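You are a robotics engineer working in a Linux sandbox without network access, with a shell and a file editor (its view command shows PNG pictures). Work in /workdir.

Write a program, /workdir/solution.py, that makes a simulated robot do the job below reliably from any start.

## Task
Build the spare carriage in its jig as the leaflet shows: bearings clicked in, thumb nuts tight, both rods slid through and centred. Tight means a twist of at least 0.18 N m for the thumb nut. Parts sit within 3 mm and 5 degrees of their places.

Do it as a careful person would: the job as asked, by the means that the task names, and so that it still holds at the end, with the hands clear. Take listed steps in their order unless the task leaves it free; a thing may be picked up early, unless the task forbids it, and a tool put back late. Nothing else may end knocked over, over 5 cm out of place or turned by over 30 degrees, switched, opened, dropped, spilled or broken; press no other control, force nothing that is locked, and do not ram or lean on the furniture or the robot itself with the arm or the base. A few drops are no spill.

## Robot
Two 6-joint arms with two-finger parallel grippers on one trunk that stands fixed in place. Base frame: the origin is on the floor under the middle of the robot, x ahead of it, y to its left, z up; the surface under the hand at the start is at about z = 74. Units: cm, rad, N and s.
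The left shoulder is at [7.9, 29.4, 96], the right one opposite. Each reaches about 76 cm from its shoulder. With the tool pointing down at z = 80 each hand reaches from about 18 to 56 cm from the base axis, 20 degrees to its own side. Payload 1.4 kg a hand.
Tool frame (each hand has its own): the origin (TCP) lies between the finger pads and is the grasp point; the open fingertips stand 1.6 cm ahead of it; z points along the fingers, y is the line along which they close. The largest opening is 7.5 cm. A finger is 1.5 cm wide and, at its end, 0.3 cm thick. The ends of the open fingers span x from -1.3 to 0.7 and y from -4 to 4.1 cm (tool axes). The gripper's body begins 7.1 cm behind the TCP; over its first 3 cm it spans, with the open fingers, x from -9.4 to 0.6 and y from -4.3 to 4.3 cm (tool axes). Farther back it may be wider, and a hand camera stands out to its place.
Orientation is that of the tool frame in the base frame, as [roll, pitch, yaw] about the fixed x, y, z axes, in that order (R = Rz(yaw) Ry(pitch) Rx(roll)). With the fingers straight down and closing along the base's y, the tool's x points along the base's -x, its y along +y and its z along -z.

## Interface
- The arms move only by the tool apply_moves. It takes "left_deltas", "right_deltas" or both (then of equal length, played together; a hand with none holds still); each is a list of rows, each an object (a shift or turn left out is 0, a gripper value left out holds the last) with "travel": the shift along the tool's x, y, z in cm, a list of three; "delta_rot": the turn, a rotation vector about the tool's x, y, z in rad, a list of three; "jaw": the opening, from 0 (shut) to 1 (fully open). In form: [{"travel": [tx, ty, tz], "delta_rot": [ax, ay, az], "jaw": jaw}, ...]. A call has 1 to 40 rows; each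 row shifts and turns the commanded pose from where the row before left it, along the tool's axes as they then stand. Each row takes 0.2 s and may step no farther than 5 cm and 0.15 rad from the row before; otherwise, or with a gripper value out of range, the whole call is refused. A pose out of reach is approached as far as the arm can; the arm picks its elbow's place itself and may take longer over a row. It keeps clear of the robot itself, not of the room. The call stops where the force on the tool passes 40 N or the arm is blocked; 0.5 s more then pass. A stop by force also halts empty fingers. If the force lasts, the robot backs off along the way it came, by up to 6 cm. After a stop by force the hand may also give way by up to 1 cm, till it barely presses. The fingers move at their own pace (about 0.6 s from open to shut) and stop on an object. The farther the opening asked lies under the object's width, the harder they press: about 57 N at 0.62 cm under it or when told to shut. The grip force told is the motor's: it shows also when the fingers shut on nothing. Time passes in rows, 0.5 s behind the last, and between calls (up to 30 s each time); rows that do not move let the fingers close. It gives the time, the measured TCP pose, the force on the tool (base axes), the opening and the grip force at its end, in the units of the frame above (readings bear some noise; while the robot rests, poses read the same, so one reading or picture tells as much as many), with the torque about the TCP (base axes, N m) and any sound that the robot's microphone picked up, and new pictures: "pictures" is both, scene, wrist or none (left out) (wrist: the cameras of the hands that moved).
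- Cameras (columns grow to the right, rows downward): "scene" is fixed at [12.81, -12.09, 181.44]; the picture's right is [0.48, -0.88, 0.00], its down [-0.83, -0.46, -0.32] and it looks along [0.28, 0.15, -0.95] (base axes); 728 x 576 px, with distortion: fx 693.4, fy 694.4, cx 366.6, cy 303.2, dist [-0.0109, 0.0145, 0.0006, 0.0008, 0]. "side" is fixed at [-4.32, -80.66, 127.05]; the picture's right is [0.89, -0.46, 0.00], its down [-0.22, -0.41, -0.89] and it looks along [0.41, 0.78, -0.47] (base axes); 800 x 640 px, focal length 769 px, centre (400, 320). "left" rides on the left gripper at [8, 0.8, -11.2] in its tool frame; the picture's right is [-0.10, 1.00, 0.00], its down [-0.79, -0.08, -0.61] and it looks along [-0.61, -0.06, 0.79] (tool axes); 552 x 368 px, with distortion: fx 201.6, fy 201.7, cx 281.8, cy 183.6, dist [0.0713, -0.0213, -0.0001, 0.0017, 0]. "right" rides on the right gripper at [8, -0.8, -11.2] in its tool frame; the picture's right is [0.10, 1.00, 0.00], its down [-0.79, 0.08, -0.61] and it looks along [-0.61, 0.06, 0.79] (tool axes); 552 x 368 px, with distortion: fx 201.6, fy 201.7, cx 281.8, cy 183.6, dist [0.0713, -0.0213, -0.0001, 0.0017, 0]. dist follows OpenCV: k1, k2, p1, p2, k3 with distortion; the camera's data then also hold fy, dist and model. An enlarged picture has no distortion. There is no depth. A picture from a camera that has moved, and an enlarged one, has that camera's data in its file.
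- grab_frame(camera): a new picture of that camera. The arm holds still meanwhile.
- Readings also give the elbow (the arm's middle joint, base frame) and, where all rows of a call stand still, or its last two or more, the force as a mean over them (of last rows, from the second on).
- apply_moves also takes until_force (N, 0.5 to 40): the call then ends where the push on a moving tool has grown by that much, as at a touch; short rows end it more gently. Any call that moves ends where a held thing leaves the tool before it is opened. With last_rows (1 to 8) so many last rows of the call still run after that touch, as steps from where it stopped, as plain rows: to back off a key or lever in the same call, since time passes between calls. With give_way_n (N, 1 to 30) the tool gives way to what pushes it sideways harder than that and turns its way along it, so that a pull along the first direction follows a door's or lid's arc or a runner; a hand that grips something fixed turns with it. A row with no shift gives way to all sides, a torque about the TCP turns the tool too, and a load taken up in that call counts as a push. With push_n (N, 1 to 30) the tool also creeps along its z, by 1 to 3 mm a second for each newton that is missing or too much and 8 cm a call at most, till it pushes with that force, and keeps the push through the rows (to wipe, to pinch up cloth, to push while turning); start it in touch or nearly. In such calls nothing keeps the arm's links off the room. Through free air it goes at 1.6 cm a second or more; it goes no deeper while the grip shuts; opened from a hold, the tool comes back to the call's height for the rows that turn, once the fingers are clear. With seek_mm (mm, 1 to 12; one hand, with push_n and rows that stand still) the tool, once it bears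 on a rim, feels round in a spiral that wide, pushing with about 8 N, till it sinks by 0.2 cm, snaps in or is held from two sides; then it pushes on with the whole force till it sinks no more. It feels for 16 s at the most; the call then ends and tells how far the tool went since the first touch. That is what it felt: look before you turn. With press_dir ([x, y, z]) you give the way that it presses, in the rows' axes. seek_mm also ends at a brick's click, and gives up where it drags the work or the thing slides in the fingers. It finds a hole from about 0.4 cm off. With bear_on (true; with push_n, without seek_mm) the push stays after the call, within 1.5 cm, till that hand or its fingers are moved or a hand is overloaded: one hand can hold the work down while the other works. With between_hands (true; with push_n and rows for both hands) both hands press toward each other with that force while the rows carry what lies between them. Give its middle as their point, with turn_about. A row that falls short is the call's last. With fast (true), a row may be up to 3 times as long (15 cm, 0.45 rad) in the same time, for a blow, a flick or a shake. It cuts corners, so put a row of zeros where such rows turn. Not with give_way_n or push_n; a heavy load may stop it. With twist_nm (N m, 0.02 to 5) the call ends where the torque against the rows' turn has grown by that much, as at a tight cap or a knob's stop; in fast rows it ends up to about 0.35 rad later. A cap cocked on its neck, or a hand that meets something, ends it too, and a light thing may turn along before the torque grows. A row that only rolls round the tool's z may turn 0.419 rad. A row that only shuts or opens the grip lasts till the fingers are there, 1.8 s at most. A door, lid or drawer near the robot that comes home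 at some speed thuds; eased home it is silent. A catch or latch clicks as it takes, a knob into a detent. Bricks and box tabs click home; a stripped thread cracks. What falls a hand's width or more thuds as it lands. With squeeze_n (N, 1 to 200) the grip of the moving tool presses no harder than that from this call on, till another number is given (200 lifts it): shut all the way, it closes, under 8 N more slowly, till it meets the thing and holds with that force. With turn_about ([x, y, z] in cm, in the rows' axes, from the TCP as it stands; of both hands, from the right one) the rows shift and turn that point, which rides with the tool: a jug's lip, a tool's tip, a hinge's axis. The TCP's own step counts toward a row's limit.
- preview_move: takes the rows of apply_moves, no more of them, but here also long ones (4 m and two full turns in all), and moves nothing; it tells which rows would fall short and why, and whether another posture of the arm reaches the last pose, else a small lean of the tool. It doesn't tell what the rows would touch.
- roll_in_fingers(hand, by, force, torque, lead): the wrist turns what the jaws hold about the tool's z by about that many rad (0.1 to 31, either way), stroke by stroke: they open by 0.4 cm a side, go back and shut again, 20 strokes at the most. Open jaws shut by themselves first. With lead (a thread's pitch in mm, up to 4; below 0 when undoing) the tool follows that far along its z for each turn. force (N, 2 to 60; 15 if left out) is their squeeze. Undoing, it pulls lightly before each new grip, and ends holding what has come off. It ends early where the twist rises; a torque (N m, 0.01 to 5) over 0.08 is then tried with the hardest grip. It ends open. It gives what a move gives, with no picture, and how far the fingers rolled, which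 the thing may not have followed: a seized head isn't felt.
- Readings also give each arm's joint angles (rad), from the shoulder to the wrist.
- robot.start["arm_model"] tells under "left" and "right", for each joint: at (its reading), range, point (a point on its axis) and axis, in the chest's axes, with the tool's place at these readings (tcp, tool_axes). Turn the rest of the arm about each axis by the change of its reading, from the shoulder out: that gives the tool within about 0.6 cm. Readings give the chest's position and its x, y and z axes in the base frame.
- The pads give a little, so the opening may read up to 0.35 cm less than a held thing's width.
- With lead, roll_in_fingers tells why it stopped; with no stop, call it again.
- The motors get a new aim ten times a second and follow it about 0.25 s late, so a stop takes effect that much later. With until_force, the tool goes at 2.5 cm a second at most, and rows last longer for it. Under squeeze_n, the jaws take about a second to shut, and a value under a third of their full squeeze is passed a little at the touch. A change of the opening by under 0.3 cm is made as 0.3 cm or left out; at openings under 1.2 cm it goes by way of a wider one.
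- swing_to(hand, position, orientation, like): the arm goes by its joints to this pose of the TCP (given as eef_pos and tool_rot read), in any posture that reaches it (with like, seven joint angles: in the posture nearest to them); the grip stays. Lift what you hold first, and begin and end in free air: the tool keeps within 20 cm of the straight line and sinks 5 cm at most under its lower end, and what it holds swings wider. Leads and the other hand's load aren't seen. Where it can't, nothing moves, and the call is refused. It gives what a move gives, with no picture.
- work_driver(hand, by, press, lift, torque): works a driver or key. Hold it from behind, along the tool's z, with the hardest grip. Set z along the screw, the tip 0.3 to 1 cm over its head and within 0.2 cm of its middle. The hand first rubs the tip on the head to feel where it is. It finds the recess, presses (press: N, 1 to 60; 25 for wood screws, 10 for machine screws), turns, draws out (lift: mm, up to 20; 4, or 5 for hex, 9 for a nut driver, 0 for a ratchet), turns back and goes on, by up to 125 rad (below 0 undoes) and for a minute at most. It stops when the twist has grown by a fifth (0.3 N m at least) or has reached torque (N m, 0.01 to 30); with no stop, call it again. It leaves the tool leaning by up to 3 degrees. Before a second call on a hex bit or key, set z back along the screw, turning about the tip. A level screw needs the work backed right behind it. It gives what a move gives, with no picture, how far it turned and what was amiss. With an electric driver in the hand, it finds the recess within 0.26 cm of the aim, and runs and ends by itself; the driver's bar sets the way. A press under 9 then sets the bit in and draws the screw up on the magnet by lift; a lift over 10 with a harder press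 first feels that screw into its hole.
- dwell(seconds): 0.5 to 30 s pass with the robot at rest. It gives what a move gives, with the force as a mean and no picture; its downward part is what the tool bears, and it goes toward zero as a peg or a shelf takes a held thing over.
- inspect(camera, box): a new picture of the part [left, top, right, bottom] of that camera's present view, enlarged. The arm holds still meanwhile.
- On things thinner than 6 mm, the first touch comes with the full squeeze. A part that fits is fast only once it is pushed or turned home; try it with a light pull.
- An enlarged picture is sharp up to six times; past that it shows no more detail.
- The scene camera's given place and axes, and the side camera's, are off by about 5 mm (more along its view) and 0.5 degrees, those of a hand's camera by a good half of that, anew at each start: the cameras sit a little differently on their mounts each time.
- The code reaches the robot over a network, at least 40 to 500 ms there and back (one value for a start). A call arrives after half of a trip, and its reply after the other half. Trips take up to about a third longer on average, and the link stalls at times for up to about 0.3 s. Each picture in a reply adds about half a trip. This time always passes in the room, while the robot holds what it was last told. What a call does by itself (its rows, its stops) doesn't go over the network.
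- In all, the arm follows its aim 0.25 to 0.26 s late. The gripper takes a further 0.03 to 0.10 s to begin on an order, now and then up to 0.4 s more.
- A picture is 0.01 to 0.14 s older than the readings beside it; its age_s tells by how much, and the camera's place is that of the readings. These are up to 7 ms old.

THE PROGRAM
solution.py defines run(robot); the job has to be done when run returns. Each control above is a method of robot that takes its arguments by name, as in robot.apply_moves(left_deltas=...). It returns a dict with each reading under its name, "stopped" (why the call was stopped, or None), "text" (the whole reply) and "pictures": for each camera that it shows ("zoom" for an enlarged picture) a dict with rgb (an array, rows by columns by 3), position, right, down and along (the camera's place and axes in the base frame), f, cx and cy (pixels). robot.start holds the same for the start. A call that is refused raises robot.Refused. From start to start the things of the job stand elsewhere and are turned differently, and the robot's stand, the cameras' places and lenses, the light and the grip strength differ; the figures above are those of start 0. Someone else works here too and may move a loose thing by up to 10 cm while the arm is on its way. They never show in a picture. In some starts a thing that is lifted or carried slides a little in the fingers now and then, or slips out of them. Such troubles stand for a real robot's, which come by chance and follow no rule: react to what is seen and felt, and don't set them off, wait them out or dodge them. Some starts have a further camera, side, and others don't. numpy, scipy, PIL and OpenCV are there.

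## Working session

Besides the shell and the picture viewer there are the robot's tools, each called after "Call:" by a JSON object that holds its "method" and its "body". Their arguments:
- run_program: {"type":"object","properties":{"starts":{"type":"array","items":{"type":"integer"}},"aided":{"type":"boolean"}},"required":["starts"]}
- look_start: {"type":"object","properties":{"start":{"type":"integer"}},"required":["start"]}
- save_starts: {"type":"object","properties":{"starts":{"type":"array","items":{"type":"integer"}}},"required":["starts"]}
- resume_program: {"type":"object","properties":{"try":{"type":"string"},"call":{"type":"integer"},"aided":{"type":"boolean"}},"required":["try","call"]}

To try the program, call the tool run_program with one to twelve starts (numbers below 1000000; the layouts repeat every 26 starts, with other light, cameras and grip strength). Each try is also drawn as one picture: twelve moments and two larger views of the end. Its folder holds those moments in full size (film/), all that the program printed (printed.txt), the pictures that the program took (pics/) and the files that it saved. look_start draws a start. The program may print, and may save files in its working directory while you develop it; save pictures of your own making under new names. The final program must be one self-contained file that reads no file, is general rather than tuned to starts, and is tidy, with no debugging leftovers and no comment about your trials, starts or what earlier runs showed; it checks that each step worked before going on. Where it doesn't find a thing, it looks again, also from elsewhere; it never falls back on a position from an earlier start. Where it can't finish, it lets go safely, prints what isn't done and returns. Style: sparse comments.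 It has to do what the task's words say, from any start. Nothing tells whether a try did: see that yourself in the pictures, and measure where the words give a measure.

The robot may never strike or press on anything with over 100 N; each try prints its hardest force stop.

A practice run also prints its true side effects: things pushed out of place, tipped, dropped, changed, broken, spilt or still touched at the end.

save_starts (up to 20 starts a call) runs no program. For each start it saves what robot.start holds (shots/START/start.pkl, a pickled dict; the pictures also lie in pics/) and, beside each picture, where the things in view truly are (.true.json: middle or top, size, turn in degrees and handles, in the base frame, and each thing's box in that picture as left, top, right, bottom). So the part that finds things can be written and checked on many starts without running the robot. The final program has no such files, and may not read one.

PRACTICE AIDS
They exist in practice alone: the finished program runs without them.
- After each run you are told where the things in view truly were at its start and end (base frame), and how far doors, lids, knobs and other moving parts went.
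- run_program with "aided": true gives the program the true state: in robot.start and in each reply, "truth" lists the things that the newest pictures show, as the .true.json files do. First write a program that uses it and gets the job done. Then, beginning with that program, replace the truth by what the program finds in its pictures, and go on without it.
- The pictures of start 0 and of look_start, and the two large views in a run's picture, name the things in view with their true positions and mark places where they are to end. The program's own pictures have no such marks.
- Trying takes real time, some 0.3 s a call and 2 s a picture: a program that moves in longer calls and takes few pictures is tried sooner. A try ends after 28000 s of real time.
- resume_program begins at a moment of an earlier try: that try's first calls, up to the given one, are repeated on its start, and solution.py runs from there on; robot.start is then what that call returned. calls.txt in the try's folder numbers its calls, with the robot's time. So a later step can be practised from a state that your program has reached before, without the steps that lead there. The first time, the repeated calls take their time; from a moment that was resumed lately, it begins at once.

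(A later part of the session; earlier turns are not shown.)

```bash
cd /workdir; cat src/f_plan.py src/g_bench.py
```

```text
# ---------------------------------------------------------------- planning

TILTS = np.r_[-30:45:5, 44, 47, 50, 52] * RAD
CLEAR = 0.1


class Hull:
    """Several convex solids, each grown by a margin."""

    def __init__(self, solids, margins):
        self.normals = np.vstack([s.normals for s in solids]).T
        self.offsets = np.concatenate([s.offsets + m for s, m in zip(solids, margins)])
        self.starts = np.cumsum([0] + [len(s.offsets) for s in solids[:-1]])

    def distance(self, points):
        return np.maximum.reduceat(points @ self.normals - self.offsets, self.starts, 1).min(1)


class Hand:
    """The gripper with its wrist and camera, for keeping clear of things."""

    def __init__(self, sign, width):
        across = lambda side, y0, y1: Solid(*[[(x, y, z) for x, z in side] for y in (y0, y1)], DARK)
        solids = finger_solids(width)[:4] + [
            across([(0.6, -4.5), (-6.5, -4.5), (-9.5, -5), (-9.5, -6), (0.6, -6)], -width / 2 - 2.4, width / 2 + 2.4),
            prism(oblong(-4.45, 0, 5.05, max(4.3, width / 2 + 2.8)), -8.7, -6, DARK),
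            cylinder(2.9, -19, -8.7, DARK, n=8, x=-4.4),
            prism(oblong(-7.5, 0, 6, 3.3), -20, -14, DARK),
            prism(oblong(3, 0.4 * sign, 5, 0.9), -12.9, -11.7, DARK),
            across([(8.9, -11), (10.2, -12.3), (8.6, -13.9), (7, -12.3)], 0.8 * sign - 1.2, 0.8 * sign + 1.2)]
        margins = [0, 0.1, 0, 0.1, 0.3, 0.4, 0.8, 1.0, 0.4, 0.35]
        self.hull = Hull(solids, margins)
        self.corners = np.vstack([s.corners for s in solids])
        self.margins = np.repeat(margins, [len(s.corners) for s in solids])


hand_of = functools.lru_cache(None)(Hand)


class Room:
    """What the hand has to keep clear of."""

    def __init__(self, things):
        self.points = np.vstack([t.pose(t.kind.points) for t in things])
        slabs = [s.placed(t.pose) for t in things for s in t.kind.slabs]
        self.slabs = Hull(slabs, [0.0] * len(slabs))
        self.tree = spatial.cKDTree(self.points)

    def distance(self, points):
        return min(self.gap(points).min(), self.tree.query(points)[0].min())

    def gap(self, points):
        return np.minimum(points[:, 2] - TABLE, self.slabs.distance(points))

    def clearance(self, arm, tool, width):
        hand = hand_of(arm.sign, round(width, 1))
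        least = np.min(self.gap(tool(hand.corners)) - hand.margins)
        if least > 0:
            local = (self.points - tool.p) @ tool.R
            near = (np.abs(local[:, 1]) < 8) & (np.abs(local[:, 0] + 1.5) < 14) & (np.abs(local[:, 2] + 9) < 13)
            least = min(least, hand.hull.distance(local[near]).min(initial=9))
        return least

    def ease(self, arm, tool, widths, clear=CLEAR, lift=4.0, margin=0.12):
        """How well the arm can take up this pose from above; None if it can't."""
        q, spare = arm.solve(tool)
        if spare < margin or arm.solve(tool.moved(lift * UP))[1] < margin - 0.07:
            return None
        least = 9
        for pose, width in [(tool, w) for w in widths] + [(tool.moved(1.2 * UP), widths[0])]:
            least = min(least, self.clearance(arm, pose, width))
            if least < clear:
                return None
        return (min(least, 0.6) / 0.6 + 0.8 * math.sqrt(min(spare, 2.5) / 2.5)
                - 0.3 * math.acos(min(1, -tool.R[2, 2])) - 0.1 * abs(q[5]))


class Grip:
    """A way to take a thing: the tool's pose, the thing's pose in the tool, and its width."""

    def __init__(self, tool, hold, width, cost=0.0):
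        self.tool, self.hold, self.width, self.cost = tool, hold, width, cost
        self.key = tuple(np.round(np.r_[hold.R[:, 2] * 12, hold.p * 4]).astype(int))


def pinch(R, centre, depth):
    """The tool's pose with its fingers' lowest corner this far below a point between them."""
    anchor = vec(0.5 * np.clip(-R[2, 0] / 0.64, -1, 1), 0, 1.49)
    lowest = min(R[2] @ vec(x, 0, 1.49) for x in (FRONT, -0.65))
    return Pose(R, vec(*(centre - R @ anchor)[:2], centre[2] - depth - lowest))


def small_grips(part):
    kind, centre, axis = part.kind, part.pose.p, part.pose.R[:, 2]
    upright = abs(axis[2]) > 0.995
    if upright:
        axis = np.sign(axis[2]) * UP
    if kind is not NUT and axis[2] < 0:
        axis = -axis
    below = min(kind.extent(axis), 1.0) - 0.3
    for yaw in (0 if upright else math.atan2(axis[1], axis[0])) + np.arange(36) * 10 * RAD:
        for tilt in TILTS:
            R = tool_axes(yaw, tilt)
            local = R.T @ axis
            skew = math.asin(min(1, abs(local[1])))
            if skew < (12 if abs(axis[2]) > 0.5 else 31) * RAD:
                tool, width, local = pinch(R, centre, below), 2 * kind.radius, unit(local * (1, 0, 1))
            elif skew > 78 * RAD and kind is BEARING:
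                tool, width, local, skew = pinch(R, centre, 0.25), 2 * kind.half, vec(0, 1, 0), math.pi / 2 - skew
            else:
                continue
            if kind is not NUT and local[2] > 0:
                local = -local
            grip = Grip(tool, Pose(about(local), tool.inv()(centre)), width, 1.5 * skew)
            grip.span = width * math.cos(skew) + 2 * (kind.half + kind.radius - width / 2) * math.sin(skew)
            yield grip


def cover_grips(cover):
    for yaw, tilt, roll in itertools.product((90, -90), range(0, 55, 5), (0, 6, -6, 11, -11)):
        R = cover.pose.R @ rot(roll * RAD * vec(0, 1, 0)) @ tool_axes(yaw * RAD, tilt * RAD)
        for y in (0, -1.8, 1.8, -5.2, 5.2):
            depth = min(0.65 + 2.5 * abs(roll) * RAD, cover.pose.p[2] - TABLE - 0.12 - 2.9 * abs(roll) * RAD)
            tool = pinch(R, cover.pose([0, y, 0]), depth)
            grip = Grip(tool, tool.inv() @ cover.pose, 5.0, 0.05 * abs(y) + 0.04 * abs(roll))
            grip.span, grip.key = 5.0, (yaw, tilt, roll, y)
            yield grip


def rod_grips(rod):
    for sign, tilt, lean, ahead in itertools.product((1, -1), (25, 30, 35), range(-48, 49, 8), (12.0, 13.5)):
        axis = sign * rod.pose.R[:, 2]
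        R = rot(lean * RAD * axis) @ tool_axes(math.atan2(axis[1], axis[0]), tilt * RAD)
        depth = min(0.9, rod.pose.p[2] - TABLE - 0.12)
        tool = pinch(R, rod.pose.p + (10 - ahead) * axis, depth)
        tool = tool.moved(R[:, 1] * tool.inv()(rod.pose.p)[1])
        cost = 0.03 * (35 - tilt) + 0.004 * abs(lean) + 0.1 * (ahead - 12)
        grip = Grip(tool, Pose(about(R.T @ axis), tool.inv()(rod.pose.p)), 0.8, cost)
        grip.span, grip.key = 0.8, (tilt, ahead)
        yield grip


def nut_grip(centre, heading, tilt):
    return pinch(tool_axes(heading, tilt), centre, 0.2)


def grips(thing):
    return {COVER: cover_grips, ROD: rod_grips}.get(thing.kind, small_grips)(thing)


def seatings(kind, place):
    """The poses in which a thing fills its place."""
    if kind is COVER:
        return [place, place @ Pose(rot(math.pi * UP))]
    flips = (0,) if kind is NUT else (0, math.pi)
    return [place @ Pose(rot([flip, 0, 0]) @ rot(spin * UP)) for flip in flips for spin in np.arange(0, 360, 6) * RAD]


def best(choices):
    """Of (merit, ...) tuples, the best one that has a merit."""
    return max((c for c in choices if c[0] is not None), key=lambda c: c[0], default=None)


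# ---------------------------------------------------------------- moving about and looking

TILES = ([20, 0, 296, 184], [256, 0, 532, 184])
# Poses to look from, for the left arm and mirrored for the right: x, y, z, heading, tilt.
VIEWS = [(30, 35, 100, 0, 0), (30, 12, 100, -15, 0), (52, 22, 102, -5, 20)]
MORE_VIEWS = [(40, 42, 100, 15, 10), (42, 4, 98, -30, 15), (24, 24, 97, -10, -5), (55, 36, 102, 8, 25)]
JIG_VIEWS = [(44, 10, 98, 0, 10), (44, -4, 98, -15, 20), (36, 18, 99, 0, 0), (52, 16, 100, 0, 20)]
PARKED = (26, 48, 98, 35, 5)


def footprint(centre, radius, height=1.0):
    return np.vstack([ring(radius, z, 12) for z in (-height, height)]) + centre


class Bench:
    """The two arms, and what is known of the things on the table."""

    def __init__(self, robot):
        self.arms = self.right, self.left = Arm(robot, "right"), Arm(robot, "left")
        self.things = [Thing(PLATFORM, Pose(p=TABLE * UP))]
        self.jig = self.table = self.busy = None
        self.failures = []

    def room(self, *without):
        return Room([t for t in self.things if t not in without])

    def loose(self, *kinds):
        return [t for t in self.things if t.kind in kinds and not t.mounted]

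    def lacking(self, kind):
        return COUNTS[kind] - sum(t.kind is kind and t.mounted for t in self.things)

    def failed(self, thing):
        return sum(norm((p - thing.pose.p)[:2]) < 1.5 for p in self.failures)

    def likeliest(self, kind):
        """The loose things of a kind that are most to be believed in."""
        return sorted(self.loose(kind), key=lambda t: 0.25 * self.failed(t) - t.merit)[:self.lacking(kind)]

    def prune(self, keep=None):
        """Forgets doubtful parts beyond the number that there must be."""
        for kind in SMALL:
            sure = self.likeliest(kind) + [keep]
            self.things = [t for t in self.things if t not in self.loose(kind) or t in sure or t.merit > 1.45]

    def raised(self, arm, q, height):
        J = arm.kin.jacobian(q)
        out = unit((arm.pose(q).p - arm.kin.base) * (1, 1, 0))
        step = np.linalg.solve(np.array([out @ J[:3, 1:3], J[2, 1:3]]) + [[0, -6], [0, 0]], [-0.3 * height, height])
        return np.clip(q + np.r_[0, step, 0, 0, 0], LIMITS[:, 0] + 0.04, LIMITS[:, 1] - 0.04)

    def travel(self, arm, pose, jaw=None):
        """Goes to a pose in free air, rising on the way as far as is needed to clear things."""
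        if self.busy is not arm:
            if self.busy:
                self.park(self.busy)
            arm.resume()
        self.busy = arm
        if norm(pose.p - arm.pose().p) > 12:
            arm.trim = Pose()
        room, start, goal = self.room(arm.held), arm.links(), arm.solve(arm.reachable(pose))[0]
        width = max(arm.width, jaw or 0)

        def clearance(q):
            tool = arm.pose(q)
            load = room.distance((tool @ arm.hold)(arm.held.kind.points)) if arm.held else 9
            return min(room.clearance(arm, tool, width), load)

        enough, routes = min(2.0, 0.8 * clearance(start), 0.8 * clearance(goal)), []
        for height in (0, 3, 6, 10, 15):
            stops = [start, self.raised(arm, start, height), self.raised(arm, goal, height), goal] if height else [start, goal]
            least = min(clearance(q) for a, b in zip(stops, stops[1:]) for q in arm.sweep(a, b, 1.5))
            routes.append((least, [q for a, b in zip(stops, stops[1:]) for q in arm.sweep(a, b)]))
            if least >= enough:
                break
        if jaw is not None:
            arm.jaw = min(jaw, OPENING)
        note('travel', arm.side, pose.p, 'rise', height, 'least', float(best(routes)[0]))  #DBG
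        arm.glide(best(routes)[1], rest=2)

    def visit(self, arm, view, jaw=None):
        x, y, z, heading, tilt = view
        pose = Pose(tool_axes(arm.sign * heading * RAD, tilt * RAD), [x, arm.sign * y, z])
        while arm.solve(pose)[1] < 0.2 and pose.p[2] > 92:
            pose = pose.moved(-UP)
        self.travel(arm, pose, jaw)

    def park(self, arm):
        self.visit(arm, PARKED)
        self.busy = None

    def rise(self, arm, height, step=1.5):
        here = arm.pose()
        while height > 1 and arm.solve(here.moved(height * UP))[1] < 0.03:
            height -= 1
        arm.move(here.moved(height * UP), step, free=False)

    def assembly(self):
        """The carriage as far as it is built."""
        return PLATE + [s.placed(self.jig.inv() @ t.pose) for t in self.things if t.mounted for s in t.kind.solids]

    def occluders(self, arm, pic):
        return [pic.hand] + ([(arm.held.kind.solids, arm.eye.inv() @ arm.hold)] if arm.held else [])

    def sight(self, arm, pics=None):
        """Fits the jig in a picture, and corrects the arm's model by it."""
        pics = pics or [arm.look_at(self.jig(footprint(-UP, 11)))]
        pose, _, spread = arm.expect(self.jig)
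        doubt, solids, others = math.sqrt(max(np.linalg.eigvalsh(spread[:2, :2]))), STAND + self.assembly(), self.occluders(arm, pics[0])
        span = int(np.clip(pics[0].f / max(pose.p[2], 5) * (2.5 * doubt + 0.6), 12, 120))
        start = slide(pics[0], solids, pose, others, span, turns=np.arange(-2, 3) * 0.035 if doubt > 1 else (0.0,))
        firm = np.linalg.inv(4 * spread + np.linalg.inv(stiffness(0.5, 0.015)))
        fit = Fit(pics, solids, start, firm, others, prior=pose, reaches=(10, 7, 4, 2.5))
        note('sight', arm.side, 'doubt', doubt, 'sup', fit.support, fit.count, twist(pose, fit.pose) * [1, 1, 1, 57, 57, 57]); snap('sight', fit, pics)  #DBG
        if fit.support < 0.6 or fit.count < 100:
            return False
        arm.learn(self.jig, fit)
        arm.anchor(self.jig, fit.pose)
        return True

    def glimpse(self, arm, pic):
        """Corrects the hand's place by a part of the jig that a picture happens to show."""
        pose, scale = pic.pose.inv() @ self.jig, pic.f / norm(self.jig.p - pic.pose.p)
        fit = Fit([pic], STAND + self.assembly(), pose, stiffness(vec(0.4, 0.4, 0.15), 0.002, pic.pose.R.T), [pic.hand],
                  reaches=(0.6 * scale, 0.25 * scale, 5, 2.5))
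        note('glimpse', fit.support, fit.count, twist(self.jig, pic.pose @ fit.pose)[:3]); snap('glimpse', fit, [pic])  #DBG
        if fit.support > 0.6 and fit.count > 80:
            arm.anchor(self.jig, fit.pose)
            pic.pose = arm.camera()

    def locate_jig(self):
        arm = self.right
        for view in JIG_VIEWS:
            self.visit(arm, view, 0.0)
            pic = arm.look([115, 0, 437, 215])
            fit = find_jig(pic)
            note('jig', fit.support, fit.count); snap('jig', fit, [pic])  #DBG
            if fit.support > 0.62 and fit.count > 150:
                seen = pic.pose @ fit.pose
                self.jig = Pose(rot(wrap(math.atan2(seen.R[1, 0], seen.R[0, 0]), math.pi) * UP), vec(*seen.p[:2], DECK))
                if seen.R[:, 0] @ self.jig.R[:, 0] < 0:
                    fit.pose = fit.pose @ Pose(rot(math.pi * UP))
                arm.learn(self.jig, fit)
                self.things += [Thing(HOLDER, self.jig), Thing(CARRIAGE, self.jig)]
                return
        raise Stuck("the jig was not found")

    def calibrate(self, arm):
        """Looks at the jig from several sides, to learn how the arm's readings err."""
        out = unit((self.jig.p - arm.kin.base) * (1, 1, 0))
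        seen = 0
        for turn, tilt, height, aside in ((0, 15, 18, 0), (35, 20, 13, 0), (-35, 30, 9, 0), (0, 45, 8, 0),
                                          (-20, 10, 12, 14), (20, 25, 16, 6), (0, 30, 14, -4), (-15, 20, 18, 4)):
            pose = Pose(tool_axes(math.atan2(out[1], out[0]) + arm.sign * turn * RAD, tilt * RAD),
                        self.jig.p + height * UP - 0.6 * height * math.tan(tilt * RAD) * out + vec(-1, arm.sign * aside, 0))
            for _ in range(10):
                if arm.solve(pose)[1] > 0.5:
                    self.travel(arm, pose)
                    seen += self.sight(arm)
                    break
                pose = pose.moved(-2 * out)
            if seen == 5:
                return
        if seen < 3:
            raise Stuck("the " + arm.side + " hand's camera did not find the jig")

    def scan(self, arm, views):
        pics = []
        for view in views:
            self.visit(arm, view, 0.0)
            pics += [arm.look(tile) for tile in TILES]
        return pics

    def survey(self):
        for arm in self.arms:
            if not arm.find_fingers():
                self.visit(arm, VIEWS[0])
                arm.find_fingers()
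        self.park(self.left)
        self.locate_jig()
        pics = []
        for arm in self.arms:
            self.calibrate(arm)
            pics += self.scan(arm, VIEWS[::-1])
        if not self.find_fixtures(pics):
            pics += self.scan(self.left, MORE_VIEWS) + self.scan(self.right, MORE_VIEWS)
            if not self.find_fixtures(pics):
                raise Stuck("the cover or the rods were not found")
        self.list_parts(pics)

    def find_fixtures(self, pics):
        self.table = find_table(pics)
        found = [Thing(HOLDER, self.jig)]
        for kind, z, hx, hy in ((BOARD, 0.8, 7, 10), (COVER_REST, 1.9, 2.5, 6.2), (ROD_REST, 0.8, 4, 6)):
            merit, pose = find_slab(pics, TABLE + z, hx, hy, found)
            found.append(Thing(kind, pose.moved(-z * UP), merit))
        merit, pose = find_leaflet(pics)
        found.append(Thing(LEAFLET, pose, merit))
        _, board, cover_rest, rod_rest, leaflet = found
        note('fixtures', [(t.kind.name, round(float(t.merit), 2), t.pose.p[:2]) for t in found])  #DBG
        if min(cover_rest.merit, rod_rest.merit) < 0.65:
            return False
        self.things += [t for t in found[1:] if t.merit > 0.5] + [Thing(COVER, cover_rest.pose.moved(1.65 * UP), 2)]
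        self.things += [Thing(ROD, rod_rest.pose @ Pose(ALONG, [x, 0, 2]), 2) for x in (2.2, -2.2)]
        return True

    def list_parts(self, pics):
        sightings = [(t, pic, norm(t.pose.p - pic.pose.p)) for pic in pics for t in PartFinder(pic, self.things, self.table, 0.8).parts()]
        kept = []
        for thing, pic, distance in sorted(sightings, key=lambda s: 0.012 * s[2] - s[0].merit):
            if all(other is pic or norm(thing.pose.p - t.pose.p) > 0.5 + 0.06 * distance for t, other in kept):
                kept.append((thing, pic))
        found = [self.at_rest(t) for t, _ in kept]
        self.things = [t for t in self.things if t not in self.loose(*SMALL)] + found
        self.prune()
        for t in found: note('part', t.kind.name, t.pose.p, t.pose.R[:, 2], float(t.merit))  #DBG

    def list_large(self, pics, kind):
        """Puts down where the cover or the rods may be now: on their rest or on the table."""
        self.things = [t for t in self.things if t not in self.loose(kind)]
        rest = self.loose(COVER_REST if kind is COVER else ROD_REST)[0]
        taken = [t for t in self.things if t.kind not in SMALL and t.kind is not PLATFORM]
        if kind is ROD:
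            merit, pose = find_slab(pics, TABLE + 0.8, 4, 6, [t for t in taken if t is not rest])
            rest.pose = pose.moved(-0.8 * UP) if merit > 0.65 else rest.pose
            self.things += [Thing(ROD, rest.pose @ Pose(ALONG, [x, 0, 2]), 0.5) for x in (2.2, -2.2)]
            merit, pose = find_rod(pics, self.table, taken)
            self.things += [Thing(ROD, pose, 1 + merit)] * bool(merit > 0.35)
        else:
            merit, pose = find_slab(pics, TABLE + 0.5, 2.5, 6.2, taken)
            self.things.append(Thing(COVER, pose.moved(-0.25 * UP) if merit > 0.65 else rest.pose.moved(1.65 * UP), 2))
        note('large', kind.name, float(merit), pose.p, pose.R[:, 1])  #DBG

    def at_rest(self, part):
        """Sets a fitted part upright or level, and on what is under it, where it is nearly so."""
        axis = part.pose.R[:, 2]
        if abs(axis[2]) > 0.997 or abs(axis[2]) < 0.07:
            resting = unit(axis * ((0, 0, 1) if abs(axis[2]) > 0.5 else (1, 1, 0)))
            part.pose, axis = part.pose.turned(swing(axis, resting)), resting
        lift = floor_at(self.things, part.pose.p) + part.kind.extent(axis) - part.pose.p[2]
        part.pose = part.pose.moved(lift * (lift > -0.55) * UP)
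        return part

    def group(self, thing):
        """The thing, with the rest that it lies on and whatever else lies there."""
        for rest in self.loose(COVER_REST, ROD_REST):
            load = [t for t in self.loose(COVER, ROD) if t.pose.p[2] > TABLE + 1.5 and covered(t.pose.p, [rest], 0)]
            if thing in load:
                return [rest] + load
        return [thing]

    def refit(self, pic, thing, reach):
        """Corrects the place of a flat or long thing; gives by how much it is seen too high, or None."""
        group, centre = self.group(thing), thing.pose.p
        placed = lambda things: [s.placed(thing.pose.inv() @ t.pose) for t in things for s in t.kind.solids]
        solids, rest = placed(group), placed(t for t in group if t is not thing)
        firm = stiffness(vec(reach, reach, 0.25), vec(0.008, 0.008, 0.08), pic.pose.R.T)
        pose, scale, fits = pic.pose.inv() @ thing.pose, pic.f / norm(centre - pic.pose.p), []
        for yaw in (None, 0, 0.035, -0.035, 0.07, -0.07):
            start = pose if yaw is None else slide(pic, solids, pic.pose.inv() @ thing.pose.turned(yaw * UP), [pic.hand], int(reach * scale))
            fits.append(Fit([pic], solids, start, firm, [pic.hand], (max(0.3 * scale, 6), max(0.12 * scale, 4), 3, 2.5), pose))
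            if fits[-1].support > 0.8:
                break
        fit = max(fits, key=lambda f: f.support)
        own = Fit([pic], thing.kind.solids, fit.pose, stiffness(0.05, 0.005), [pic.hand, (rest, fit.pose)], (4, 2.5))
        seen = pic.pose @ fit.pose
        note('refit', thing.kind.name, np.array([f.support for f in fits]), fit.count, 'own', own.support, own.count, twist(thing.pose, seen) * [1, 1, 1, 57, 57, 57]); snap('refit', fit, [pic])  #DBG
        if fit.support < 0.4 or own.support < 0.5 or own.count < 30:
            return None
        yaw = twist(thing.pose, seen)[5]
        for t in group:
            t.pose = t.pose.turned(yaw * UP, centre).moved((seen.p - centre) * (1, 1, 0))
        return seen.p[2] - centre[2]

    def look_around(self, arm, centre, radius):
        """Brings the parts near a place up to date; gives those that were seen."""
        pic = arm.look_at(footprint(centre, radius))
        if norm(centre - self.jig.p) < 14:
            self.glimpse(arm, pic)
        for thing in self.loose(BOARD, COVER):
            if np.linalg.norm(thing.pose(thing.kind.points) - centre, axis=1).min() < 5:
                self.refit(pic, thing, 1.2)
        finder = PartFinder(pic, self.things, self.table)
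        found = [self.at_rest(t) for t in finder.parts() if norm(t.pose.p - centre) < 2 * radius]
        for thing in self.loose(*SMALL):
            if finder.shows(thing.pose.p) and norm(thing.pose.p - centre) < radius or any(
                    norm(thing.pose.p - t.pose.p) < 1.6 for t in found):
                self.things.remove(thing)
        self.things += found
        for t in found: note('  seen', t.kind.name, t.pose.p, t.pose.R[:, 2], np.round(t.info, 2)); snap('seen', t.fit, [pic])  #DBG
        return found

    def measure(self, arm, thing, enough=0.5):
        """Fits a loose thing in a close picture; its size tells how high the hand is."""
        kind = thing.kind
        if kind not in SMALL:
            high = self.refit(arm.look_at(thing.pose(1.2 * kind.points)), thing, 1.5)
            arm.trim = arm.trim.moved(-(high or 0) * UP)
            return high is not None
        pic = arm.look_at(footprint(thing.pose.p, 2.0), kind.zoom)
        pose, others = pic.pose.inv() @ thing.pose, [pic.hand]
        if covered(thing.pose.p, self.loose(CARRIAGE), 0.5):
            others.append((self.assembly(), pic.pose.inv() @ self.jig))
        scale = pic.f / norm(pose.p)
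        reaches = (max(0.2 * scale, 6), max(0.08 * scale, 4), 3, 2.5)
        starts = pose, slide(pic, kind.solids, pose, others, int(0.8 * scale))
        fit = max((Fit([pic], kind.solids, start, stiffness(0.4, 0.12), others, reaches) for start in starts), key=lambda f: f.support)
        seen = pic.pose @ fit.pose
        note('measure', kind.name, fit.support, fit.count, seen.p - thing.pose.p, seen.R[:, 2]); snap('measure', fit, [pic])  #DBG
        if fit.support < enough or fit.count < 30:
            return False
        thing.pose = seen
        arm.trim = arm.trim.moved(self.at_rest(thing).pose.p - seen.p)
        return True

    def measure_held(self, arm, pics=None):
        """Fits the held thing between the fingers."""
        kind, tool = arm.held.kind, arm.eye.inv()
        pics = pics or [arm.look_at((arm.pose() @ arm.hold)(kind.points * 1.15), kind.zoom)]
        pitch = 0.15 if kind in SMALL else 0.04
        firm, scale = stiffness(vec(0.2, 0.05, 0.2), vec(0.03, pitch, 0.03), tool.R), pics[0].f / 14
        reaches, fits = (max(0.15 * scale, 6), max(0.06 * scale, 4), 3, 2.5), []
        turns = (0,) if kind is BEARING and abs(arm.hold.R[1, 2]) > 0.9 else (0, 2 * pitch, -2 * pitch)
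        for turn, x, z in itertools.product(turns, (0, -0.35, 0.35), (0, 0.35, -0.3)):
            start = tool @ arm.hold.moved([x, 0, z]).turned([0, turn, 0])
            fits.append(Fit(pics, kind.solids, start, firm, [pics[0].hand], reaches))
            if fits[0].support > 0.6 or fits[-1].support > 0.8:
                break
        fit = max(fits, key=lambda f: f.support * min(f.count, 60) + 5 * (f is fits[0]))
        if kind is ROD:
            shift, clearness = rod_end(pics, fit.pose, [pics[0].hand], -1, 1.6)
            note('  rear', float(shift), float(clearness))  #DBG
            if clearness > 10 and abs(shift) > 0.1:
                fit = Fit(pics, kind.solids, fit.pose @ Pose(p=shift * UP), firm, [pics[0].hand], reaches)
        note('held', kind.name, fit.support, fit.count, len(fits), twist(arm.hold, arm.eye @ fit.pose) * [1, 1, 1, 57, 57, 57], 'w', float(arm.width)); snap('held', fit, pics)  #DBG
        if fit.support > 0.45 and fit.count > 25:
            arm.hold = arm.eye @ fit.pose
        return fit.support > 0.45 and fit.count > 25

    def seen_at(self, arm, kind, seat, heights):
        """The pose in which a thing that was let go is seen at or over its seat, or None."""
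        pic = arm.look_at(seat(kind.points * 1.3) + np.mean(heights) * UP, kind.zoom)
        others, scale = [pic.hand, (self.assembly(), pic.pose.inv() @ self.jig)], pic.f / norm(seat.p - pic.pose.p)
        firm = stiffness(vec(0.1, 0.1, 0.3), 0.05, pic.pose.R.T)
        fits = [Fit([pic], kind.solids, pic.pose.inv() @ seat.moved(h * UP), firm, others, (0.2 * scale, 0.1 * scale, 3, 2.5))
                for h in heights]
        fit = max(fits, key=lambda f: f.support * min(f.count, 60) + 4 * (f is fits[0]))
        note('seen at', kind.name, np.array([f.support for f in fits]), fit.count, twist(seat, pic.pose @ fit.pose) * [1, 1, 1, 57, 57, 57]); snap('seated', fit, [pic])  #DBG
        return pic.pose @ fit.pose if fit.support > 0.6 and fit.count > 30 else None
```

```bash
cd /workdir; cat src/h_fetch.py exp/dbg0.py src/c_models.py
```

```text
# ---------------------------------------------------------------- fetching things

# How far from its seat a part first meets its guide, and how hard it is held (N).
ENTRY = {BEARING: 0.6, IDLER: 1.6, SPACER: 3.6, COVER: 1.6, NUT: 1.1, ROD: 14.8}
SQUEEZE = {BEARING: 200, IDLER: 25, SPACER: 25, COVER: 40, NUT: 40, ROD: 200}
ROD_SHORT = 6.2      # a rod is let go so far before its seat, and pushed the rest of the way


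def stations(kind, seat):
    """The poses through which the hand has to take a part at its seat, each with the lift needed there."""
    if kind is ROD:
        return [(seat @ Pose(p=-back * UP), 2) for back in (ROD_SHORT, 11, ENTRY[ROD] + 1.5)]
    if kind is NUT:
        return [(seat.moved(0.6 * UP).turned(turn * UP), 2) for turn in (0, -0.9)]
    return [(seat.moved((0 if kind is BEARING else 0.3) * UP), ENTRY[kind] + 1.2)]


def leaning(kind, axis, rods):
    """For a thing set down with this axis: how far from rest it is, and how far from how it is needed."""
    upright, flat = math.acos(min(1, abs(axis[2]))), math.asin(min(1, abs(axis[2])))
    if kind is BEARING:
        skew = math.acos(min(1, abs(unit(axis * (1, 1, 0)) @ rods)))
        return flat / 32, skew + 2 * (skew > 40 * RAD)
    if kind is NUT and (axis[2] < 0 or upright > 45 * RAD):
        return flat / 15, 4.0
    return {ROD: flat / 4, COVER: upright / 10, SPACER: upright / 22}.get(kind, upright / 32), 0.0


class Fetcher(Bench):
    def placing(self, arm, room, kind, hold, width, place, margin=0.12):
        """The best of the poses in which a thing held so can be brought to its place."""
        choices, back, clear = [], hold.inv(), 0.04 if kind is BEARING else CLEAR
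        for seat in seatings(kind, place):
            if (seat.R @ back.R)[2, 2] < -0.5:
                eases = []
                for station, lift in stations(kind, seat):
                    eases.append(room.ease(arm, station @ back, (width + 0.65, width), clear, lift, margin))
                    if eases[-1] is None:
                        break
                else:
                    choices.append((min(eases), seat))
        return best(choices)

    def free_spots(self, room, kind, place):
        """Bare places on the table, handy for the arm that is nearest to the place."""
        base = min((arm.kin.base for arm in self.arms), key=lambda b: norm(b - place.p))
        points = grid(TABLE + 0.8, 1.5, (24, -46, 62, 46)).reshape(-1, 3)
        flat = spatial.cKDTree(room.points[room.points[:, 2] < TABLE + 8, :2])
        free = np.minimum(flat.query(points[:, :2])[0], inset(self.table, points) - 2) * (room.slabs.distance(points - 0.5 * UP) > 0)
        free -= {COVER: 4.5, ROD: 5.5}.get(kind, 0)
        merit = 0.4 * np.minimum(free, 5) - 0.05 * np.abs(np.linalg.norm((points - base)[:, :2], axis=1) - 46)
        merit -= 0.02 * np.abs(points[:, 1] - 0.3 * base[1])
        spots = []
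        for i in np.argsort(-merit):
            if free[i] > 2.6 and len(spots) < 12 and all(norm(points[i] - p) > 5 for _, p in spots):
                spots.append((merit[i], points[i]))
        return spots

    def staging(self, arm, room, kind, hold, width, spots, lenience=1.0):
        """The best way to set a thing down so that it comes to rest as it is needed."""
        attitudes = []
        for yaw, tilt in itertools.product(np.arange(24) * 15 * RAD, TILTS):
            R = tool_axes(yaw, tilt)
            lean, amiss = leaning(kind, R @ hold.R[:, 2], self.jig.R[:, 1])
            depth = -np.min(hold(kind.points) @ R[2] - R[2] @ hold.p)
            fingers = min(R[2] @ (vec(x, 0, 1.49) - hold.p) for x in (FRONT, -0.65))
            drop = max(0.03, 0.15 - fingers - depth)
            if lean < lenience * RAD and drop < 0.6 * lenience:
                attitudes.append((1.7 * lean / RAD + amiss + 2 * drop, R, depth + drop))
        found = None
        for cost, R, height in sorted(attitudes, key=lambda a: a[0]):
            for merit, spot in spots:
                if found and 1.6 + merit - cost < found[0]:
                    break
                tool = Pose(R, vec(*spot[:2], TABLE + height) - R @ hold.p)
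                ease = room.ease(arm, tool, (width + 1.0,))
                if ease is not None and (not found or ease + merit - cost > found[0]):
                    points = (tool @ hold)(kind.points)
                    if room.tree.query(points)[0].min() > 0.8 and inset(self.table, points).min() > 1:
                        found = ease + merit - cost, tool
        return found

    def choose(self, thing, place, arms, near=None):
        """The best grip: one that serves for the place as well, else one to set the thing down with."""
        room, options = self.room(thing), {}
        for grip in grips(thing):
            for arm in arms:
                ease = room.ease(arm, grip.tool, (grip.span + 0.7, grip.width), lift=3)
                if ease is not None:
                    merit = ease - grip.cost - (0.8 * near.gap(grip.tool)[1] if near else 0)
                    options[arm, grip.key] = best([(merit, arm, grip), options.get((arm, grip.key), (None,))])
        options = sorted(options.values(), key=lambda o: -o[0])
        spots = self.free_spots(room, thing.kind, place)
        for margin in (1.0, 0.45, None, 0.12) if thing.kind in SMALL else (1.0, 0.45, 0.12, None):
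            found = None
            for merit, arm, grip in options:
                if found and merit + (1.3 if margin else 2.8) < found[0]:
                    break
                then = (self.placing(arm, room, thing.kind, grip.hold, grip.width, place, margin) if margin else
                        self.staging(arm, room, thing.kind, grip.hold, grip.width, spots))
                if then and (not found or merit + then[0] > found[0]):
                    found = merit + then[0], arm, grip
            if found:
                note('plan', thing.kind.name, thing.pose.p, thing.pose.R[:, 2], found[1].side, 'margin', margin, 'merit', float(found[0]), 'z', found[2].tool.R[:, 2], 'y', found[2].tool.R[:, 1])  #DBG
                return found
        return None

    def opening(self, arm, thing, grip):
        room = self.room(thing)
        return next((grip.span + more for more in (1.8, 1.4, 1.0) if room.clearance(arm, grip.tool, grip.span + more) > 0.25),
                    grip.span + 0.7)

    def pick(self, thing, place):
        """Takes the thing up; gives the arm that holds it, or None."""
        plan = self.choose(thing, place, self.arms)
        if not plan:
            if thing.kind in SMALL:
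                self.rake(thing)
            return None
        _, arm, grip = plan
        for _ in range(3):
            self.travel(arm, grip.tool.moved(5.5 * UP), grip.span + 1.8)
            thing = self.find_again(arm, thing)
            plan = thing and self.choose(thing, place, [arm], grip.tool)
            if not plan:
                return None
            before, (_, arm, grip) = grip, plan
            shift, turn = before.tool.gap(grip.tool)
            if shift < 2.5 and turn < 0.4:
                break
        else:
            self.travel(arm, grip.tool.moved(4 * UP))
        return arm if self.take(arm, thing, grip) else None

    def take(self, arm, thing, grip):
        arm.jaw = self.opening(arm, thing, grip)
        arm.move(grip.tool.moved(3.0 * UP), 1.5)
        arm.move(grip.tool.moved(2.2 * UP))
        before = thing.pose
        if not self.measure(arm, thing):
            self.rise(arm, 4)
            return False
        tool = grip.tool.moved(thing.pose.p - before.p)
        long = 1 if thing.kind is COVER else 2
        if abs(before.R[2, long]) < 0.9:
            tool = tool.turned(swing(before.R[:, long], thing.pose.R[:, long])[2] * UP, thing.pose.p)
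        arm.move(tool.moved(1.6 * UP))
        arm.settle(tool.moved(1.5 * UP), TIP, 0.12, 3)
        arm.move(tool, 0.5, free=False)
        arm.settle(tool, TIP, 0.15, 2)
        note('at grip', arm.miss(tool, grip.hold.p))  #DBG
        arm.shut(SQUEEZE[thing.kind])
        note('shut', float(arm.width), 'of', float(grip.width))  #DBG
        if not -min(0.6, grip.width / 2) < arm.width - grip.width < 0.15:
            arm.open(grip.span + 1.0)
            self.rise(arm, 5)
            return False
        pitch = rotvec(arm.pose().R.T @ tool.R) * (0, 1, 0)
        arm.held, arm.gripped = thing, arm.width
        arm.hold = Pose(rot(pitch) @ grip.hold.R, arm.pose().inv()(thing.pose.p) * (1, 0, 1))
        self.rise(arm, 4.5, 1.0)
        self.measure_held(arm)
        return True

    def find_again(self, arm, thing):
        """Looks for the thing at its place and then around it; it may have been moved."""
        kind, centre = thing.kind, thing.pose.p
        if kind not in SMALL:
            self.look_around(arm, centre, 7)
            found = thing if self.measure(arm, thing) else None
        else:
            nearest = lambda radius: min((t for t in self.look_around(arm, centre, radius) if t.kind is kind),
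                                         key=lambda t: norm(t.pose.p - centre), default=None)
            found = nearest(5)
            if not found or norm(found.pose.p - centre) > 2.5:
                found = thing if self.measure(arm, thing, 0.62) else nearest(13)
        self.things = [t for t in self.things if t not in (thing, found)] + [found] * bool(found)
        self.prune(found)
        return found

    def raking(self, thing):
        """The best stroke that draws a part to a handier place with the side of the shut fingers."""
        room, choices, centre = self.room(thing), [], thing.pose.p
        points = thing.pose(thing.kind.points)
        top = points[:, 2].max()
        for arm, skew in itertools.product(self.arms, (0, 8, -8, 18, -18, 30, -30, 45, -45)):
            out = rot(skew * RAD * UP) @ unit((centre - arm.kin.base) * (1, 1, 0))
            heading, edge = math.atan2(out[1], out[0]), np.max((points - centre) @ out)
            for length in (3, 4.5, 6):
                track = centre - np.linspace(1, length, 8)[:, None] * out
                free = min(room.tree.query(track)[0].min(), room.slabs.distance(track * (1, 1, 0) + (TABLE + 0.4) * UP).min())
                if free < edge + 0.7:
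                    break
                handy = min(free - edge, 2.5) / 2.5 - 0.25 * max(0, norm((track[-1] - arm.kin.base)[:2]) - 67.5)
                for roll, tilt, beyond in itertools.product((90, -90), range(45, 70, 4), (1.0, 0.6, 0.2, -0.3, -0.8, -1.2)):
                    R = tool_axes(heading, tilt * RAD, roll * RAD)
                    sunk = max(0, beyond) * math.tan((80 - tilt) * RAD)
                    tool = Pose(R, vec(*(centre + (edge + beyond) * out)[:2], top + 0.22 - sunk) - 1.49 * R[:, 2])
                    eases = [room.ease(arm, tool.moved(-back * out), (0.0,), 0.05, 2.5) for back in (0, length)]
                    if None not in eases:
                        choices.append((min(eases) + handy + 1.5 * min(beyond, 0.7) + sunk, arm, tool, -length * out))
        return best(choices)

    def rake(self, thing):
        for _ in range(2):
            plan = self.raking(thing)
            if not plan:
                return
            _, arm, tool, stroke = plan
            self.travel(arm, tool.moved(5 * UP + 0.3 * stroke), 0.0)
            before, thing = thing.pose.p, self.find_again(arm, thing)
            if not thing or norm(thing.pose.p - before) > 3:
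                return
        arm.move(arm.reachable(tool.moved(2 * UP)))
        plan = self.measure(arm, thing) and self.raking(thing)
        if plan and plan[1] is arm:
            _, arm, tool, stroke = plan
            note('rake', thing.kind.name, thing.pose.p, arm.side, tool.R[:, 2], tool.R[:, 0], tool.p + 1.49 * tool.R[:, 2] - thing.pose.p, stroke, 'spare', arm.solve(tool)[1])  #DBG
            arm.move(tool.moved(1.5 * UP))
            arm.settle(tool.moved(1.2 * UP), TIP, 0.12, 3)
            arm.move(tool, 0.4, free=False)
            note('  at', arm.miss(tool, TIP)); arm.look_at(footprint(thing.pose.p, 3))  #DBG
            arm.glide(arm.line(tool, tool.moved(stroke), 0.3), -2.0 * UP, push=True)
            note('  end', arm.miss(tool.moved(stroke), TIP)); arm.look_at(footprint(thing.pose.p + stroke, 5))  #DBG
            arm.press(0 * UP, 2)
            thing.pose = thing.pose.moved(stroke)
        self.rise(arm, 5)

    def let_go(self, arm, more=0.7):
        thing = arm.held
        thing.pose = arm.pose() @ arm.hold
        arm.open(arm.width + more + 0.2)
        return thing

    def lay_down(self, thing):
        """Takes it that a thing has come to rest below where it was."""
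        axis, centre = thing.pose.R[:, 2], thing.pose.p
        if thing.kind is COVER:
            R, height = rot(swing(axis, UP)) @ thing.pose.R, 0.25
        else:
            axis = UP if abs(axis[2]) > 0.7 and thing.kind is not ROD else unit(axis * (1, 1, 0))
            R, height = about(axis), thing.kind.extent(axis)
        thing.pose = Pose(R, vec(*centre[:2], floor_at([t for t in self.things if t is not thing], centre) + height))

    def set_down(self, arm, place):
        kind, room = arm.held.kind, self.room(arm.held)
        spots = self.free_spots(room, kind, place)
        found = self.staging(arm, room, kind, arm.hold, arm.width, spots) or self.staging(arm, room, kind, arm.hold, arm.width, spots, 6)
        if not found:
            raise Stuck("there is no place to set the " + kind.name + " down")
        tool = found[1]
        note('stage', tool.p, (tool @ arm.hold).R[:, 2])  #DBG
        self.travel(arm, tool.moved(4 * UP))
        arm.move(tool.moved(0.8 * UP))
        for depth in (0, 0.25, 0.5):
            arm.move(tool.moved(-depth * UP), 0.4, free=False)
            if arm.miss(tool.moved(-depth * UP), arm.hold.p)[2] < -0.15:
                break
        self.lay_down(self.let_go(arm, 1.0))
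        self.rise(arm, 5)

    def search(self, kind):
        for views in (VIEWS, MORE_VIEWS):
            pics = self.scan(self.left, views) + self.scan(self.right, views)
            if views is VIEWS:
                first = pics
            if kind not in SMALL:
                self.list_large(first + pics * (views is not VIEWS), kind)
            self.list_parts(first + pics * (views is not VIEWS))
            if any(self.failed(t) < 3 for t in self.likeliest(kind)):
                return
        self.failures = []

    def fetch(self, kind, place):
        """Ends with a part of this kind in a hand that can bring it to the place."""
        searches = 0
        for _ in range(16):
            arm = next((a for a in self.arms if a.held), None)
            things = [t for t in self.likeliest(kind) if self.failed(t) < 3]
            if arm:
                found = self.placing(arm, self.room(arm.held), kind, arm.hold, arm.width + 0.1, place)
                if found:
                    return arm, found[1]
                self.set_down(arm, place)
            elif things:
                thing = min(things, key=lambda t: norm(t.pose.p - place.p) + 20 * self.failed(t))
                self.failures.append(thing.pose.p)
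                if self.pick(thing, place):
                    self.failures.pop()
            elif searches < 3:
                searches += 1
                self.search(kind)
        raise Stuck("no " + kind.name + " could be " + ("fetched" if things else "found"))

    def recover(self):
        """After a move was stopped: sees what the hand still holds, and gets clear."""
        arm = self.busy
        arm.read(arm.robot.dwell(seconds=1.0))
        arm.resume()
        thing, arm.held = arm.held, arm.held if arm.holds() else None
        if thing and not arm.held and arm.width > 0.4:
            arm.held, arm.gripped = thing, arm.width
            self.rise(arm, 3, 1.0)
            self.set_down(arm, self.jig)
        elif thing and not arm.held:
            thing.pose = arm.pose() @ arm.hold
            self.lay_down(thing)
        elif not thing and arm.jaw == 0 and arm.width > 0.4:
            arm.open(arm.width + 1.2)
        self.rise(arm, 4, 1.0)
        if arm.held:
            self.measure_held(arm)
import pickle,time,os
np.set_printoptions(precision=2,suppress=True,linewidth=220)
LOG=[];PICS=[];NOW=[0.0,0]
def note(*a):
    LOG.append('%6.0f c%d '%tuple(NOW)+' '.join('%.2f'%x if isinstance(x,float) else str(x) for x in a))
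TR=[]
def trace(arm,n):
    r=arm.reply; NOW[0]=r["time"]
    TR.append(dict(t=r['time'],side=arm.side,n=n,q=arm.q.copy(),aim=arm.aim.copy(),way=arm.way.copy(),load=arm.load.copy(),drag=arm.drag.copy(),w=arm.width,g=r[arm.side+'_grasp_force'],F=r[arm.side+'_ft_force'],M=r[arm.side+'_moment'],p=arm.pose().p))
    extra=[l for l in r['text'].split('\n') if not l.startswith(('left_','right_','time','chest')) and 'joints allow' not in l]
    if extra: note('   text',arm.side,' | '.join(extra)[:260])
def keep(arm,pic):
    pic.n=len(PICS)
    PICS.append(dict(t=NOW[0],side=arm.side,rgb=pic.rgb.astype(np.uint8),f=pic.f,c=pic.c,pose=(pic.pose.R,pic.pose.p),links=pic.links,tint=pic.tint,width=arm.width,eye=(arm.eye.R,arm.eye.p),hold=(arm.hold.R,arm.hold.p),held=arm.held and arm.held.kind.name,fits=[]))
def snap(tag,fit,pics):
    for pic in pics:
        PICS[pic.n]['fits'].append(dict(tag=tag,pose=(fit.pose.R,fit.pose.p),support=fit.support,count=fit.count,
            uv=[(o.pic.pixel(fit.pose(o.points)),fit.good[i:i+len(o.points)]) for o,i in zip(fit.outlines,np.cumsum([0]+[len(o.points) for o in fit.outlines])) if o.pic is pic] if fit.count else []))
def dump():
    open('log.txt','w').write('\n'.join(LOG)+'\n'); pickle.dump(dict(pics=PICS,trace=TR),open('log.pkl','wb'))
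class Counted:
    def __init__(s,r): s.r=r; s.start=r.start; s.Refused=r.Refused
    def __getattr__(s,n):
        def f(*a,**k):
            NOW[1]+=1; return getattr(s.r,n)(*a,**k)
        return f
def plain(x,job):
    if isinstance(x,Pose): return ('Pose',x.R,x.p)
    if isinstance(x,Thing): return ('Thing',job.things.index(x))
    if isinstance(x,Arm): return ('Arm',x.side)
    if isinstance(x,Solid): return ('Solid',x.__dict__)
    return x
def unplain(x,job):
    if isinstance(x,tuple) and x and isinstance(x[0],str):
        if x[0]=='Pose': return Pose(x[1],x[2])
        if x[0]=='Thing': return job.things[x[1]]
        if x[0]=='Arm': return getattr(job,x[1])
        if x[0]=='Solid': s=Solid.__new__(Solid); s.__dict__.update(x[1]); return s
    return x
STATES={}
def checkpoint(job,tag,**k):
    note('CHECKPOINT',tag,'call',NOW[1])
    STATES[NOW[1]]=copy.deepcopy(dict(tag=tag,t=NOW[0],extra={a:plain(b,job) for a,b in k.items()},things=[(t.kind.name,t.pose.R,t.pose.p,t.merit,t.mounted) for t in job.things],
        job={a:plain(b,job) for a,b in job.__dict__.items() if a not in('things','arms','left','right')},
        arms=[{a:plain(b,job) for a,b in arm.__dict__.items() if a not in('robot','kin','reply')}|{'base':arm.kin.base} for arm in job.arms]))
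    STATES[NOW[1]]['arms']=[a|{'lens':{k:(v if k!='rgb' else np.zeros((368,552,0))) for k,v in a['lens'].items()}} for a in STATES[NOW[1]]['arms']]
    pickle.dump(STATES,open('states.pkl','wb'))
def restore(robot,S):
    job=Job.__new__(Job); K={k.name:k for k in globals().values() if isinstance(k,Kind)}; job.things=[]
    for n,R,p,m,mo in S['things']:
        t=Thing(K[n],Pose(R,p),m); t.mounted=mo; job.things.append(t)
    job.arms=job.right,job.left=Arm.__new__(Arm),Arm.__new__(Arm)
    for arm,d in zip(job.arms,S['arms']):
        arm.__dict__.update({a:unplain(b,job) for a,b in d.items()}); arm.robot=robot; arm.kin=Kinematics(arm.side,d['base'])
    job.failures=[]; job.__dict__.update({a:unplain(b,job) for a,b in S['job'].items()})
    return job,{a:unplain(b,job) for a,b in S['extra'].items()}
RESUME=None
def run(robot):
    import traceback
    robot=Counted(robot)
    try:
        if RESUME:
            job,extra=restore(robot,RESUME[1]); NOW[:]=RESUME[1]['t'],RESUME[0]
        else: job,extra=Job(robot),{}
        main(job,extra)
    except Exception:
        note(traceback.format_exc()); print(traceback.format_exc().strip().split('\n')[-1],'at %.0f s'%NOW[0])
    finally: dump()
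def main(job,extra):
    if not job.jig: job.survey()
    if RESUME:
        job.busy and job.busy.resume()
    for kind,pose in STEPS:
        place=job.jig@pose
        if not any(t.mounted and t.kind is kind and norm(t.pose.p-place.p)<1 for t in job.things):
            if 'thing' in extra:
                th=extra.pop('thing')
                if {BEARING: job.click, NUT: job.screw_down, ROD: job.centre}.get(kind, job.check)(th,place): th.pose,th.mounted=place,True; continue
            checkpoint(job,kind.name); job.mount(kind,place)
    checkpoint(job,'end'); job.park(job.busy); print('done at %.0f s'%NOW[0])


# ---------------------------------------------------------------- the things

# Carriage axes: origin in the middle of the base plate's top, the rods along y.
DECK = TABLE + 2.3
ALONG = about(vec(0, 1, 0))
CORNERS = [(1, 1), (1, -1), (-1, 1), (-1, -1)]
CLIPS = [vec(4.2 * sx, 3.6 * sy, 1.05) for sx, sy in CORNERS]
PINS = [vec(1.3 * sx, 1.7 * sy, 1.9) for sx, sy in CORNERS]
STUDS = [vec(0, 4.8 * sy, 3.6) for sy in (1, -1)]


def disc(radius, z, material, x=0.0, y=0.0):
    return cylinder(radius, z - 0.002, z + 0.002, ANY, material, n=16, x=x, y=y)


def jig_solids():
    label = prism(oblong(-7.36, 0, 0.01, 3.7), -1.95, -0.85, SKIP)
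    stand = [prism(oblong(0, 0, 7.35, 7.9), -2.3, -0.5, WOOD), label]
    plate = [prism(oblong(0, 0, 5.6, 6.2, 0.4), -0.5, 0, DARK, GOLD)]
    for (sx, sy), (x, y, _), (px, py, top) in zip(CORNERS, CLIPS, PINS):
        stand += [prism(oblong(6.12 * sx, 1.4 * sy, 0.47, 0.59), -0.5, -0.07, DARK),
                  prism(oblong(2.4 * sx, 6.71 * sy, 0.99, 0.46), -0.5, -0.07, DARK)]
        plate += [prism(oblong(x, y, 1.1, 1.55), 0, 0.3, DARK),
                  cylinder(0.45, 0, 0.3, STEEL, n=12, x=px, y=py),
                  cylinder(0.25, 0.3, top - 0.18, STEEL, n=12, x=px, y=py),
                  cylinder(0.25, top - 0.18, top, STEEL, n=12, x=px, y=py, top=0.16)]
        for s in (1, -1):
            plate += [prism(oblong(x + 0.96 * s, y, 0.13, 0.5), 0.3, 1.23, DARK),
                      prism(oblong(x, y + 1.4 * s, 0.6, 0.14), 0.3, 0.55, DARK)]
    for x, y, top in STUDS:
        plate += [cylinder(0.3, 0, top - 0.14, STEEL, n=12, y=y),
                  cylinder(0.3, top - 0.14, top, STEEL, n=12, y=y, top=0.21)]
    return stand, plate


STAND, PLATE = jig_solids()
JIG = STAND + PLATE


class Kind:
    """A shape; a round part has its axis along z."""

    def __init__(self, name, solids, radius=0.0, half=0.0, zoom=6.0):
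        self.name, self.solids, self.radius, self.half, self.zoom = name, solids, radius, half, zoom
        points = []
        for s in solids:
            step = max(0.22, np.ptp(s.corners, axis=0).max() / 45)
            points += [np.linspace(a, b, 2 + int(norm(b - a) / step)) for a, b in s.corners[s.edges[:, :2]]]
        points = np.vstack(points)
        self.points = points[np.unique(np.round(points / 0.17), axis=0, return_index=True)[1]]
        self.slabs = [s for s in solids if np.sort(np.ptp(s.corners, axis=0))[1] > 2]

    def extent(self, axis):
        """How far the part reaches below its middle."""
        return self.half * abs(axis[2]) + self.radius * math.hypot(axis[0], axis[1])


class Thing:
    def __init__(self, kind, pose, merit=0.0):
        self.kind, self.pose, self.merit = kind, pose, merit
        self.mounted = False


def blocks(name, material, *boxes):
    return Kind(name, [prism(oblong(*box[:4]), *box[4:], material) for box in boxes])


BEARING = Kind("bearing", [cylinder(0.75, -1.19, 1.19, STEEL), disc(0.57, 1.2, DARK), disc(0.57, -1.2, DARK)], 0.75, 1.2)
IDLER = Kind("idler", [cylinder(0.9, 0.55, 0.7, BLUE, creased=True), cylinder(0.62, -0.55, 0.55, BLUE),
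                       cylinder(0.9, -0.7, -0.55, BLUE, creased=True)], 0.9, 0.7)
SPACER = Kind("spacer", [cylinder(0.7, -0.98, 0.98, WHITE, creased=True)], 0.7, 1.0)
NUT = Kind("nut", [cylinder(1.272, -0.21, 0.61, BRASS), cylinder(0.67, -0.65, -0.21, BRASS),
                   disc(0.327, 0.65, ANY), disc(0.327, -0.65, ANY)], 1.3, 0.65, zoom=3.3)
ROD = Kind("rod", [cylinder(0.4, -9.9, 9.9, STEEL, n=16)]
           + [cylinder(0.4, 9.9 * s, 10 * s, STEEL, WHITE, n=16, top=0.31) for s in (1, -1)], 0.4, 10.0)
COVER = Kind("cover", [prism(oblong(0, 0, 2.5, 6.2, 0.5), -0.25, 0.25, DARK, GOLD)]
             + [disc(0.33, 0.25, DARK, y=y) for y in (4.8, -4.8)])
SMALL = BEARING, IDLER, SPACER, NUT
COUNTS = {BEARING: 4, IDLER: 4, SPACER: 2, COVER: 1, NUT: 2, ROD: 2}
CARRIAGE, HOLDER = Kind("carriage", PLATE), Kind("jig", STAND)
BOARD = Kind("parts board", [prism(oblong(0, 0, 7, 10), 0, 0.8, WOOD)] + [
    solid for y in (-7.2, -2.4, 2.4, 7.2) for peg, ridge in ((4.7, -3.5), (0.1, -5.3))
    for solid in (cylinder(0.2, 0.8, 1.4, STEEL, n=8, x=peg, y=y), prism(oblong(ridge, y, 0.15, 0.6), 0.8, 1.15, WOOD))])
ROD_REST = blocks("rod rest", WOOD, (0, 0, 4, 6, 0, 0.6), *[(0, y, 3.3, 0.6, 0.6, 1.6) for y in (5, -5)],
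                  *[(x, y, 0.15, 0.6, 1.6, 2) for y in (5, -5) for x in (-2.8, -1.6, 1.6, 2.8)])
COVER_REST = blocks("cover rest", WOOD, (0, 0, 2.2, 4.5, 0, 0.5), *[(0, y, 2.9, 0.55, 0, 1.4) for y in (3.7, -3.7)])
PLATFORM = blocks("robot's platform", DARK, (0, 0, 16.3, 43.7, 0, 10.8))
LEAFLET = Kind("leaflet", [Solid(*[[(0, y, 0), (17, y, 25.5), (19, y, 0)] for y in (-21.3, 21.3)], WHITE)])

# Gripper in tool axes. A finger's sections: z, x of its back, y of its inner and its outer face.
OPENING, FRONT, TIP = 7.5, 0.6, vec(0, 0, 1.2)
SECTIONS = [(1.49, -0.65, -0.02, 0.24), (-1.14, -2.81, 0.03, 0.71), (-4.5, -6.44, 0.45, 2.11)]


def finger_solids(width):
    solids = []
    for s in (1, -1):
        rings = [np.array([(x, s * (width / 2 + y), z) for x, y in
                           ((FRONT, inner), (FRONT, outer), (back, outer), (back, inner))])
                 for z, back, inner, outer in SECTIONS]
        solids += [Solid(a, b, DARK) for a, b in zip(rings, rings[1:])]
    return solids + [prism(oblong(-4.4, 0, 5.1, max(4.3, width / 2 + 2.8)), -8.7, -4.5, SKIP)]
```

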